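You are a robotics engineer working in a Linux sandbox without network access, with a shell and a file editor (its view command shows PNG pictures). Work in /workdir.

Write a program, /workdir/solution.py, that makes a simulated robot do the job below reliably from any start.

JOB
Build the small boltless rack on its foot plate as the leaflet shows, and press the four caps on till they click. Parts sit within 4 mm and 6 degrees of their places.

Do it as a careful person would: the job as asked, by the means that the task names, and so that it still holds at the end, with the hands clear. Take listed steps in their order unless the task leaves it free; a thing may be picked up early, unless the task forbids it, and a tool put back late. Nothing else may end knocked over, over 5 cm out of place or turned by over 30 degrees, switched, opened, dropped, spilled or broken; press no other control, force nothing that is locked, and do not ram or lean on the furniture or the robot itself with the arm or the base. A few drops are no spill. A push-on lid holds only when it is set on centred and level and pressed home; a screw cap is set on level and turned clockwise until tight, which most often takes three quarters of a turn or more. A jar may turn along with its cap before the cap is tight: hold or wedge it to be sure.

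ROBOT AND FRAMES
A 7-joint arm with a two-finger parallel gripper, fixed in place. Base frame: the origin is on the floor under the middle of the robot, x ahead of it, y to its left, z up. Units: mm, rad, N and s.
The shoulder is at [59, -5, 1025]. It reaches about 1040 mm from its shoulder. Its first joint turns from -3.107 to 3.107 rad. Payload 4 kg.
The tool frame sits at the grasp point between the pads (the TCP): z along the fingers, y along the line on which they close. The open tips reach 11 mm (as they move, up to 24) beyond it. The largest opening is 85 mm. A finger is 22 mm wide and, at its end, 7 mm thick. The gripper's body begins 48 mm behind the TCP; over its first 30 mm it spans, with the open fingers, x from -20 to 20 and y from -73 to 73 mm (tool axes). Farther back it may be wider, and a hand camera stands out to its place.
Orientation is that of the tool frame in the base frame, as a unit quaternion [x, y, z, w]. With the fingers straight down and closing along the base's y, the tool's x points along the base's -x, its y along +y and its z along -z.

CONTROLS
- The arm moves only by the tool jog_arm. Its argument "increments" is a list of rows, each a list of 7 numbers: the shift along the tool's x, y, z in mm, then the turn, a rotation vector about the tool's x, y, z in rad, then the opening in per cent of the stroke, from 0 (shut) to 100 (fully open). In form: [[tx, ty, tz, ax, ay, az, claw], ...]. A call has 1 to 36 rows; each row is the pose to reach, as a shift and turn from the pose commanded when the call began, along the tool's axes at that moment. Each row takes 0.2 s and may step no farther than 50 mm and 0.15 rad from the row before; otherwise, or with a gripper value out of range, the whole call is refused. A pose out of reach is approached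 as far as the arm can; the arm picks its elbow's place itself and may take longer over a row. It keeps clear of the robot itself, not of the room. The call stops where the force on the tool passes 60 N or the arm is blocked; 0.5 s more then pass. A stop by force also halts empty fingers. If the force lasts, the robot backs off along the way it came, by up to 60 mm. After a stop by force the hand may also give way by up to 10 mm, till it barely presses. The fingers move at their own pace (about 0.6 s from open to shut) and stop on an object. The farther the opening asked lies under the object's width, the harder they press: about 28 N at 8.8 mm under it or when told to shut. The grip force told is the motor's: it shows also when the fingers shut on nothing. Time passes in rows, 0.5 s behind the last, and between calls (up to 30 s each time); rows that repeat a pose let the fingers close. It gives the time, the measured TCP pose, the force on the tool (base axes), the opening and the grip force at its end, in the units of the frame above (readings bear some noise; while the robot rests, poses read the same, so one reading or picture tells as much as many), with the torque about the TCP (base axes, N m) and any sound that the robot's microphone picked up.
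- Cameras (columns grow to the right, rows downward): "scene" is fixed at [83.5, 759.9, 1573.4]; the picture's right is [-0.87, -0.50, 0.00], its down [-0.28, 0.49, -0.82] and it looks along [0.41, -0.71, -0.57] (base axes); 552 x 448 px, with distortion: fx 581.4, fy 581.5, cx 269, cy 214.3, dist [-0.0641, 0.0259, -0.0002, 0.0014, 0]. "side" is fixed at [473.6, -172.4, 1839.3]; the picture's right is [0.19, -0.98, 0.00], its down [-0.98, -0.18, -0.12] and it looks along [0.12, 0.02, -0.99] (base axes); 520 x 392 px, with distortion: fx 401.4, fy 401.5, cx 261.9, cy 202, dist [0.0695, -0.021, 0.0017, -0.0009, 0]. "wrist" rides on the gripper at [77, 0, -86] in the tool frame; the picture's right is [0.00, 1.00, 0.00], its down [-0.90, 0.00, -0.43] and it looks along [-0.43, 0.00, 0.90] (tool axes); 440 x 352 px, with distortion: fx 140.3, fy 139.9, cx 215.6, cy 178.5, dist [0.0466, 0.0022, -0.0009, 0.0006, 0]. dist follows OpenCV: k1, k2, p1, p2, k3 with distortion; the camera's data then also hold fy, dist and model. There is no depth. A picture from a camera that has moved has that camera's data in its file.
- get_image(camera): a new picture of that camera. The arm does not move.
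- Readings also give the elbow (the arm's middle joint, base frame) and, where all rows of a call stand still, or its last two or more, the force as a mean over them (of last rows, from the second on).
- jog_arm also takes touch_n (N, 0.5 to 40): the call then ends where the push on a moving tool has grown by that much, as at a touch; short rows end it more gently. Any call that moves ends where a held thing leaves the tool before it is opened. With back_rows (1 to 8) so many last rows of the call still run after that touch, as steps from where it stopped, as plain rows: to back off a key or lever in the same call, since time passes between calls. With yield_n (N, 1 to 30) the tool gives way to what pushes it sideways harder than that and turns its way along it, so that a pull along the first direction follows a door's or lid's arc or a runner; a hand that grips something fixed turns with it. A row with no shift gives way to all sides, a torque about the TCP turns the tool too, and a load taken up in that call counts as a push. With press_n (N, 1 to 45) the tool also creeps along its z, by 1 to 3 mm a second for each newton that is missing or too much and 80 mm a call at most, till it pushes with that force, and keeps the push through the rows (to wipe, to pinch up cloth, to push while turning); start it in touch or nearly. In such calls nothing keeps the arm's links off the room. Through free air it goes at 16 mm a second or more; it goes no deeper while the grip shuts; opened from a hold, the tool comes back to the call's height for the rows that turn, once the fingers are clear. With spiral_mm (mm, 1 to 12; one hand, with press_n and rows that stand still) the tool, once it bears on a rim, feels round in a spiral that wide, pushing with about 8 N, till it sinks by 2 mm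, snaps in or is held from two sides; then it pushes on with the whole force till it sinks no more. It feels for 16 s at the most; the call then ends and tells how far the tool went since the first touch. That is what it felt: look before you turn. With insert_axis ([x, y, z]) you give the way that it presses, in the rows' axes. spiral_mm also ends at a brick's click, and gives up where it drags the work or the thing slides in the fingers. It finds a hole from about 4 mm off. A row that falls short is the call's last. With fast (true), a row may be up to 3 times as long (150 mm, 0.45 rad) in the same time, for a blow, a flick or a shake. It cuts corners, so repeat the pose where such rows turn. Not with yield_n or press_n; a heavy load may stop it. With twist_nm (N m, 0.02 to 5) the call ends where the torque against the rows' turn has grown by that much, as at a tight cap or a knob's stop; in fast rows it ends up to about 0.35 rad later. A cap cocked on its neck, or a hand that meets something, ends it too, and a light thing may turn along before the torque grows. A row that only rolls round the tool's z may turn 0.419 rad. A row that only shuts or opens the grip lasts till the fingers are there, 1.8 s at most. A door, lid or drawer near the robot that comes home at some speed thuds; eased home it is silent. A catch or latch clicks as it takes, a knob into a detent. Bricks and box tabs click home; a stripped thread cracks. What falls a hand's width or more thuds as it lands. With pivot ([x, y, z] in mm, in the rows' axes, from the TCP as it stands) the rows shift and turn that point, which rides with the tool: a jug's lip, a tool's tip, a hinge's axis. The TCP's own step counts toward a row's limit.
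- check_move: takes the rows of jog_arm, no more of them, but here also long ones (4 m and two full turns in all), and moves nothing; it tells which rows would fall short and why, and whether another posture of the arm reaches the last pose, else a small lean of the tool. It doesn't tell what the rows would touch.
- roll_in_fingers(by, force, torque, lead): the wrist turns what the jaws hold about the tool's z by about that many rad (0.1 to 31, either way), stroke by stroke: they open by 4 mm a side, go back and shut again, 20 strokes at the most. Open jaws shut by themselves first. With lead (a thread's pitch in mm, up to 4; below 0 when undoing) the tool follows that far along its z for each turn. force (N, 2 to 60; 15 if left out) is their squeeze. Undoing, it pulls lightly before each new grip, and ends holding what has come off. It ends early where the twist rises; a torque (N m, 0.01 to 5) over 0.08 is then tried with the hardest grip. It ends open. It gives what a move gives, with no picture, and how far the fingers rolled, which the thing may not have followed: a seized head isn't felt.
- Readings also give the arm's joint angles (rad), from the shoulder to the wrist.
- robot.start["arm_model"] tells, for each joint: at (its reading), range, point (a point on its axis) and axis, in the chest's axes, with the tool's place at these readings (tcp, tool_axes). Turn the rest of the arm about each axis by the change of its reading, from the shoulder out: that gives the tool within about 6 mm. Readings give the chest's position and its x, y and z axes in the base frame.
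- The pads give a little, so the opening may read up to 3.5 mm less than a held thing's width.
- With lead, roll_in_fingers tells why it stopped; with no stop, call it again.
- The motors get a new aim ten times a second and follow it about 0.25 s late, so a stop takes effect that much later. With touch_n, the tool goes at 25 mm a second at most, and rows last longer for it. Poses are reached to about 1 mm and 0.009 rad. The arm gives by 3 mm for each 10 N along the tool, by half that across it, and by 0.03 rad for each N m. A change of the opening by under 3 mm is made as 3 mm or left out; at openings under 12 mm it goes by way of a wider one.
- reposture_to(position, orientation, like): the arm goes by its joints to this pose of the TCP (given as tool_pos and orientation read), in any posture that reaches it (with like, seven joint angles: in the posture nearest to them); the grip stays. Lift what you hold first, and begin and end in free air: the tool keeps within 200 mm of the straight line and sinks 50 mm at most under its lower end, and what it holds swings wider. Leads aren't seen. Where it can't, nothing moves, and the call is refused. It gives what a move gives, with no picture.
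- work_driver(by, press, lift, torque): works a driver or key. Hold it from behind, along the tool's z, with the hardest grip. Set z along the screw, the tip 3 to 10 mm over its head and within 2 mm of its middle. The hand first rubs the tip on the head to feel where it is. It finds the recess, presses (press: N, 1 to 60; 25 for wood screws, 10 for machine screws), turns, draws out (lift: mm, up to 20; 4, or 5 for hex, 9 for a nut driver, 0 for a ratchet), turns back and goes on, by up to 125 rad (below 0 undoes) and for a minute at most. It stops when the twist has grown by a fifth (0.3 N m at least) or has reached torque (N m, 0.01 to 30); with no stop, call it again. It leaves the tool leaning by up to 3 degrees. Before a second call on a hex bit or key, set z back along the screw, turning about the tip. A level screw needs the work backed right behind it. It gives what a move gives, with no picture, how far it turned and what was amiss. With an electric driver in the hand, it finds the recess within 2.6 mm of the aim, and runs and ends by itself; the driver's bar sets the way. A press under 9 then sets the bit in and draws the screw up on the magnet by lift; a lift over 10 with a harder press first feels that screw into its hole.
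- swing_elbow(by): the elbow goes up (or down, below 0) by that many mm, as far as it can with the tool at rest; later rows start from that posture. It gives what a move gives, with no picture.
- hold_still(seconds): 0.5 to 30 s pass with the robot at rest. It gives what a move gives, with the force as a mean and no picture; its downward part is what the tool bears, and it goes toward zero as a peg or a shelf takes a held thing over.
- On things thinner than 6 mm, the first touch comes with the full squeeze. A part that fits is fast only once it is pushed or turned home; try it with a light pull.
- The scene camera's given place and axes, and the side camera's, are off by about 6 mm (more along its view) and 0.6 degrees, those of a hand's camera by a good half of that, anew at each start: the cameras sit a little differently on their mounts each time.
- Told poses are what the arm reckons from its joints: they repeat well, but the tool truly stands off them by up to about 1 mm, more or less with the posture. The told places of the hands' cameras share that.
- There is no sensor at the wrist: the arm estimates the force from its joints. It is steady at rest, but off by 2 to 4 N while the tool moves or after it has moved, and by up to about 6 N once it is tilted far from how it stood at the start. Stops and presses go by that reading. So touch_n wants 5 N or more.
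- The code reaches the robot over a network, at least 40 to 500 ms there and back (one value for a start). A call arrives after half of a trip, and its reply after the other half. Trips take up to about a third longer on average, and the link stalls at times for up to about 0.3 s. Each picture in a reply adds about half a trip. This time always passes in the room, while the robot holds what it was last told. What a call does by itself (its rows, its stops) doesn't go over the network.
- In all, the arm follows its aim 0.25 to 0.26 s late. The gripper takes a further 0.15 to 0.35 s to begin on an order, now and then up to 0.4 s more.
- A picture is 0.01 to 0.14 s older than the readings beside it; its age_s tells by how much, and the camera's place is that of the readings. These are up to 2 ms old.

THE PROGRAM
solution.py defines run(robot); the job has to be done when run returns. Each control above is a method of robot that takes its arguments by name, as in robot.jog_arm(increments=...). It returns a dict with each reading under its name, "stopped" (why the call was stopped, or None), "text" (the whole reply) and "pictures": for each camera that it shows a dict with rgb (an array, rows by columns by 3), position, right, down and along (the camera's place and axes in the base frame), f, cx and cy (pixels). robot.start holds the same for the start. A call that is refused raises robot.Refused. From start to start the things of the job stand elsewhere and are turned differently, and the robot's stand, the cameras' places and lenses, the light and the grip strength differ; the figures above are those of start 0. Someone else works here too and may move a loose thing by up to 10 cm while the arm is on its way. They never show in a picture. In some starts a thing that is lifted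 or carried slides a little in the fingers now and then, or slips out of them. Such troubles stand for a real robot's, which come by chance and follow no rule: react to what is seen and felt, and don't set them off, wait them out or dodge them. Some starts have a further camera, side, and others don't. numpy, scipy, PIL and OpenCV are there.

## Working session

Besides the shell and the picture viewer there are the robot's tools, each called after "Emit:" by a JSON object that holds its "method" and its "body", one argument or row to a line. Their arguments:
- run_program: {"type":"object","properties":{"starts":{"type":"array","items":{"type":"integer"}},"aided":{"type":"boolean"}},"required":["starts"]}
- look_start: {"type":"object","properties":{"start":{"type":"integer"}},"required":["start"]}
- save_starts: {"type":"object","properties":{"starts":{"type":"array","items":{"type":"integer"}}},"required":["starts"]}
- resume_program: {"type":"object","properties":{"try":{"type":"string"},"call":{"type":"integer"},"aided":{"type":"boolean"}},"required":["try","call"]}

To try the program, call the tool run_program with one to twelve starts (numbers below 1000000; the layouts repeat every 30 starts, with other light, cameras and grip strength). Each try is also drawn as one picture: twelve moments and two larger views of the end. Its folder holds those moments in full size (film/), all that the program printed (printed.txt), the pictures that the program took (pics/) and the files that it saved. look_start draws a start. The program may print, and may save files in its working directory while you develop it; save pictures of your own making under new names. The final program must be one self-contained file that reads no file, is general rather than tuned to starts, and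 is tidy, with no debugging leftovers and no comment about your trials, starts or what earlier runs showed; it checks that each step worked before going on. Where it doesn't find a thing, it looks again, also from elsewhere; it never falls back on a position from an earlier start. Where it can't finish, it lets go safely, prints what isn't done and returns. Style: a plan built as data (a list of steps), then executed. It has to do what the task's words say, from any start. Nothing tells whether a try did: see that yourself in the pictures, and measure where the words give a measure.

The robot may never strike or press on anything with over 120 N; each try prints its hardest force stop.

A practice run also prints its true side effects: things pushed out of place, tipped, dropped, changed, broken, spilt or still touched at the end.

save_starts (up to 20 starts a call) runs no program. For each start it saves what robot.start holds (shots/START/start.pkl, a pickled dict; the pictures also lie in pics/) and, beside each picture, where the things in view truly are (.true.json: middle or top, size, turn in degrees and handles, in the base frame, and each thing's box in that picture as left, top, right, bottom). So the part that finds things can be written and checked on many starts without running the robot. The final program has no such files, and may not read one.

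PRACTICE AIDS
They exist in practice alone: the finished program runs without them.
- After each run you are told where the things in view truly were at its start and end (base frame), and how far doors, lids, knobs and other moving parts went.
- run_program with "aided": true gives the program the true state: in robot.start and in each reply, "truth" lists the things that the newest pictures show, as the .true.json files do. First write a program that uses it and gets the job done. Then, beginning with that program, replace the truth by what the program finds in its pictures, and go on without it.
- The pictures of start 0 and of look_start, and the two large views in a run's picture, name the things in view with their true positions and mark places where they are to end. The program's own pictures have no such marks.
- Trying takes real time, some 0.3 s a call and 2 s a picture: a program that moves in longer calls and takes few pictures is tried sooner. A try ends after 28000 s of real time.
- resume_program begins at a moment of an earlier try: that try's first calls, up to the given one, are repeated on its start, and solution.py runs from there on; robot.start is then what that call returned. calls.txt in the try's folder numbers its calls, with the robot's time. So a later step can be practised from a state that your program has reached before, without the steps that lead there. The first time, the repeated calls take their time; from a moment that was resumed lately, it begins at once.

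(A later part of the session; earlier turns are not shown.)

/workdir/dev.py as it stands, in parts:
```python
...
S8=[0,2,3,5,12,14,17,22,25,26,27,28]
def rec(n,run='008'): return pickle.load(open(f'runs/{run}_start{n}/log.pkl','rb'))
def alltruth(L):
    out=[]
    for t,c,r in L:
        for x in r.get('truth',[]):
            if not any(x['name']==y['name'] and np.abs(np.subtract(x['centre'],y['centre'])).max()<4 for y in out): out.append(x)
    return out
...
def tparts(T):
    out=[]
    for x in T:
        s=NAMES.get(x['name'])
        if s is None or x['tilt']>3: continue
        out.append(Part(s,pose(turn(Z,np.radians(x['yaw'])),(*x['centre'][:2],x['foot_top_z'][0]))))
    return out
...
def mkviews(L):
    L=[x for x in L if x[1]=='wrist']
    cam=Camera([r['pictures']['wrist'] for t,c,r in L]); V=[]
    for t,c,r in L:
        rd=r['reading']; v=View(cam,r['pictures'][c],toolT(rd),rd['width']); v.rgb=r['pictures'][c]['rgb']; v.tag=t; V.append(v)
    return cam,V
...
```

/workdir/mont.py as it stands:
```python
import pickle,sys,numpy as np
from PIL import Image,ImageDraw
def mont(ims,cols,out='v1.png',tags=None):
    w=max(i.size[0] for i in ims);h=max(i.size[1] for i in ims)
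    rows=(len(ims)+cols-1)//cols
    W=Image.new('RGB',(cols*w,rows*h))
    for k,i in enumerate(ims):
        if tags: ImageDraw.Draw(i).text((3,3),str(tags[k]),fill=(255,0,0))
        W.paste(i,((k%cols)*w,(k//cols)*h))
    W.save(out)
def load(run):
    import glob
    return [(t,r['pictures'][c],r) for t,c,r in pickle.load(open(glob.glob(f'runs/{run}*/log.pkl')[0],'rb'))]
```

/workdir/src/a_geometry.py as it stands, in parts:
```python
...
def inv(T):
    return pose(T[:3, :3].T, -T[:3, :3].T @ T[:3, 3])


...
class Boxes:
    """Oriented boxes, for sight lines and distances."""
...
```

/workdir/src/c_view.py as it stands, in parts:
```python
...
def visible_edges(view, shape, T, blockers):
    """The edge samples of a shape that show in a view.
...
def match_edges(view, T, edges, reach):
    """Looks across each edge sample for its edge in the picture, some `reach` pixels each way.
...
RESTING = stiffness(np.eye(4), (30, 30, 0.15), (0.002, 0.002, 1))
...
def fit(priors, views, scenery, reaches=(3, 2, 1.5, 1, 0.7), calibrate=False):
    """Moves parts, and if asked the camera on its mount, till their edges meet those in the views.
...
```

View /workdir/v1.png

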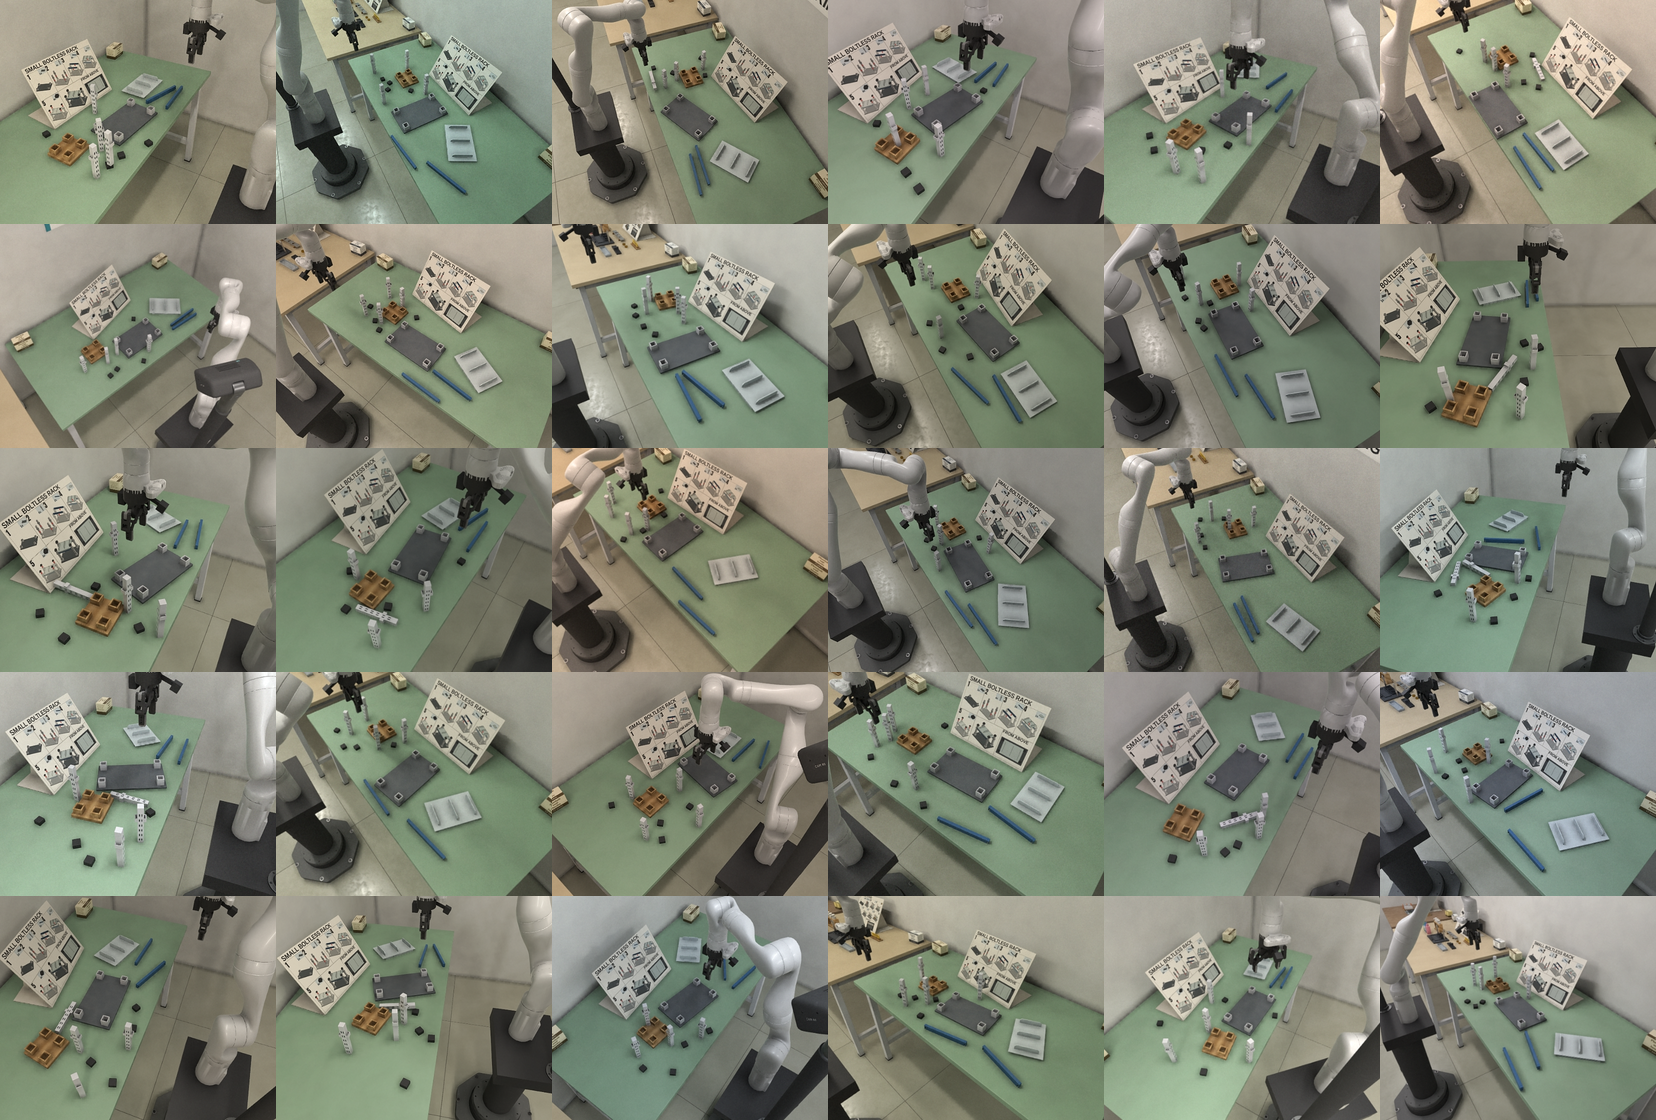

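```bash
cd /workdir && cat > /tmp/a.py <<'EOF'
exec(open('dev.py').read())
mix = np.array([[1 / 3, -0.5, -1], [1 / 3, 1, 0], [1 / 3, -0.5, 1]], np.float32)
for n in S8:
    L=rec(n); cam,V=mkviews(L); parts=tparts(alltruth(L))
    out=[]
    base=[v.features for v in V]
    for g in (1,1.6,2.2):
        for v,f in zip(V,base):
            b=np.maximum(f@np.linalg.inv(mix),1e-3); v.features=((b**g/g)@mix).astype('f4')
        fit({p:RESTING for p in parts},V,[],(3,2,1.5,1,0.7,0.7) if g==1 else (1,.7),True)
        B=Boxes([(p.T,p.shape.boxes) for p in parts]); r={}
        for p in parts:
            for v in V:
                e=visible_edges(v,p.shape,p.T,B)
                if len(e[0])<6 or np.linalg.norm(v.eye-p.centre)>420: continue
                P,nn,f,w,d=match_edges(v,p.T,e,1.0); k=e[4]&(w>0.3)&(np.abs(f)<1.5)
                r.setdefault(p.shape.name[:4],[]).extend(f[k])
        out.append(' '.join('%s%5.2f'%(k[0],np.mean(r[k])) for k in ('cap','beam','post','deck','foot') if k in r)+' cz%5.1f'%cam.error[2,3])
    print('%2d'%n,' | '.join(out))
EOF
python /tmp/a.py
```

```text
 0 c-0.15 b-0.26 p-0.08 d-0.02 f-0.20 cz  1.4 | c-0.08 b-0.30 p-0.09 d-0.07 f-0.22 cz  1.3 | c-0.02 b-0.28 p-0.10 d-0.12 f-0.23 cz  1.3
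 2 c-0.20 b-0.17 p-0.10 d 0.01 f 0.06 cz  1.3 | c-0.07 b-0.18 p-0.13 d-0.11 f 0.03 cz  1.1 | c 0.03 b-0.19 p-0.14 d-0.17 f 0.03 cz  0.9
 3 c-0.10 b-0.18 p-0.13 d-0.02 f-0.13 cz  5.9 | c-0.03 b-0.23 p-0.15 d-0.06 f-0.16 cz  5.8 | c 0.04 b-0.21 p-0.16 d-0.10 f-0.18 cz  5.8
 5 c-0.21 b-0.31 p-0.04 d 0.05 f 0.06 cz -2.1 | c-0.08 b-0.28 p-0.06 d-0.04 f 0.02 cz -2.2 | c 0.04 b-0.15 p-0.06 d-0.10 f-0.01 cz -2.6
12 c-0.10 b-0.25 p-0.16 d 0.09 f-0.09 cz -3.4 | c-0.03 b-0.16 p-0.20 d 0.04 f-0.11 cz -3.6 | c 0.04 b-0.28 p-0.22 d 0.00 f-0.14 cz -3.8
14 c-0.13 b-0.30 p-0.10 d 0.13 f-0.01 cz -0.7 | c-0.03 b-0.23 p-0.11 d 0.03 f-0.02 cz -1.0 | c 0.06 b-0.20 p-0.12 d-0.06 f-0.05 cz -1.3
17 c-0.13 b-0.25 p-0.15 d 0.08 f-0.11 cz -3.8 | c-0.05 b-0.18 p-0.16 d 0.00 f-0.15 cz -3.8 | c 0.03 b-0.06 p-0.19 d-0.07 f-0.20 cz -3.8
22 c-0.20 b-0.32 p-0.12 d-0.01 f 0.06 cz  4.5 | c-0.07 b-0.13 p-0.16 d-0.12 f 0.02 cz  4.1 | c 0.03 b-0.01 p-0.20 d-0.22 f-0.02 cz  3.9
25 c-0.10 b-0.26 p-0.10 d-0.03 f-0.10 cz -6.4 | c-0.02 b-0.21 p-0.13 d-0.12 f-0.12 cz -6.5 | c 0.05 b-0.24 p-0.14 d-0.16 f-0.13 cz -6.7
26 c-0.07 b-0.25 p-0.10 d 0.09 f-0.05 cz  1.4 | c-0.01 b-0.19 p-0.12 d 0.02 f-0.09 cz  1.3 | c 0.04 b-0.15 p-0.13 d-0.04 f-0.11 cz  1.1
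27 c-0.11 b-0.20 p-0.13 d-0.16 f-0.16 cz  0.4 | c-0.07 b-0.12 p-0.15 d-0.21 f-0.19 cz  0.4 | c-0.02 b-0.06 p-0.17 d-0.23 f-0.20 cz  0.4
28 c-0.12 b-0.15 p-0.09 d-0.00 f-0.00 cz -8.3 | c-0.04 b-0.21 p-0.13 d-0.08 f-0.05 cz -8.3 | c 0.04 b-0.22 p-0.17 d-0.15 f-0.11 cz -8.3
```

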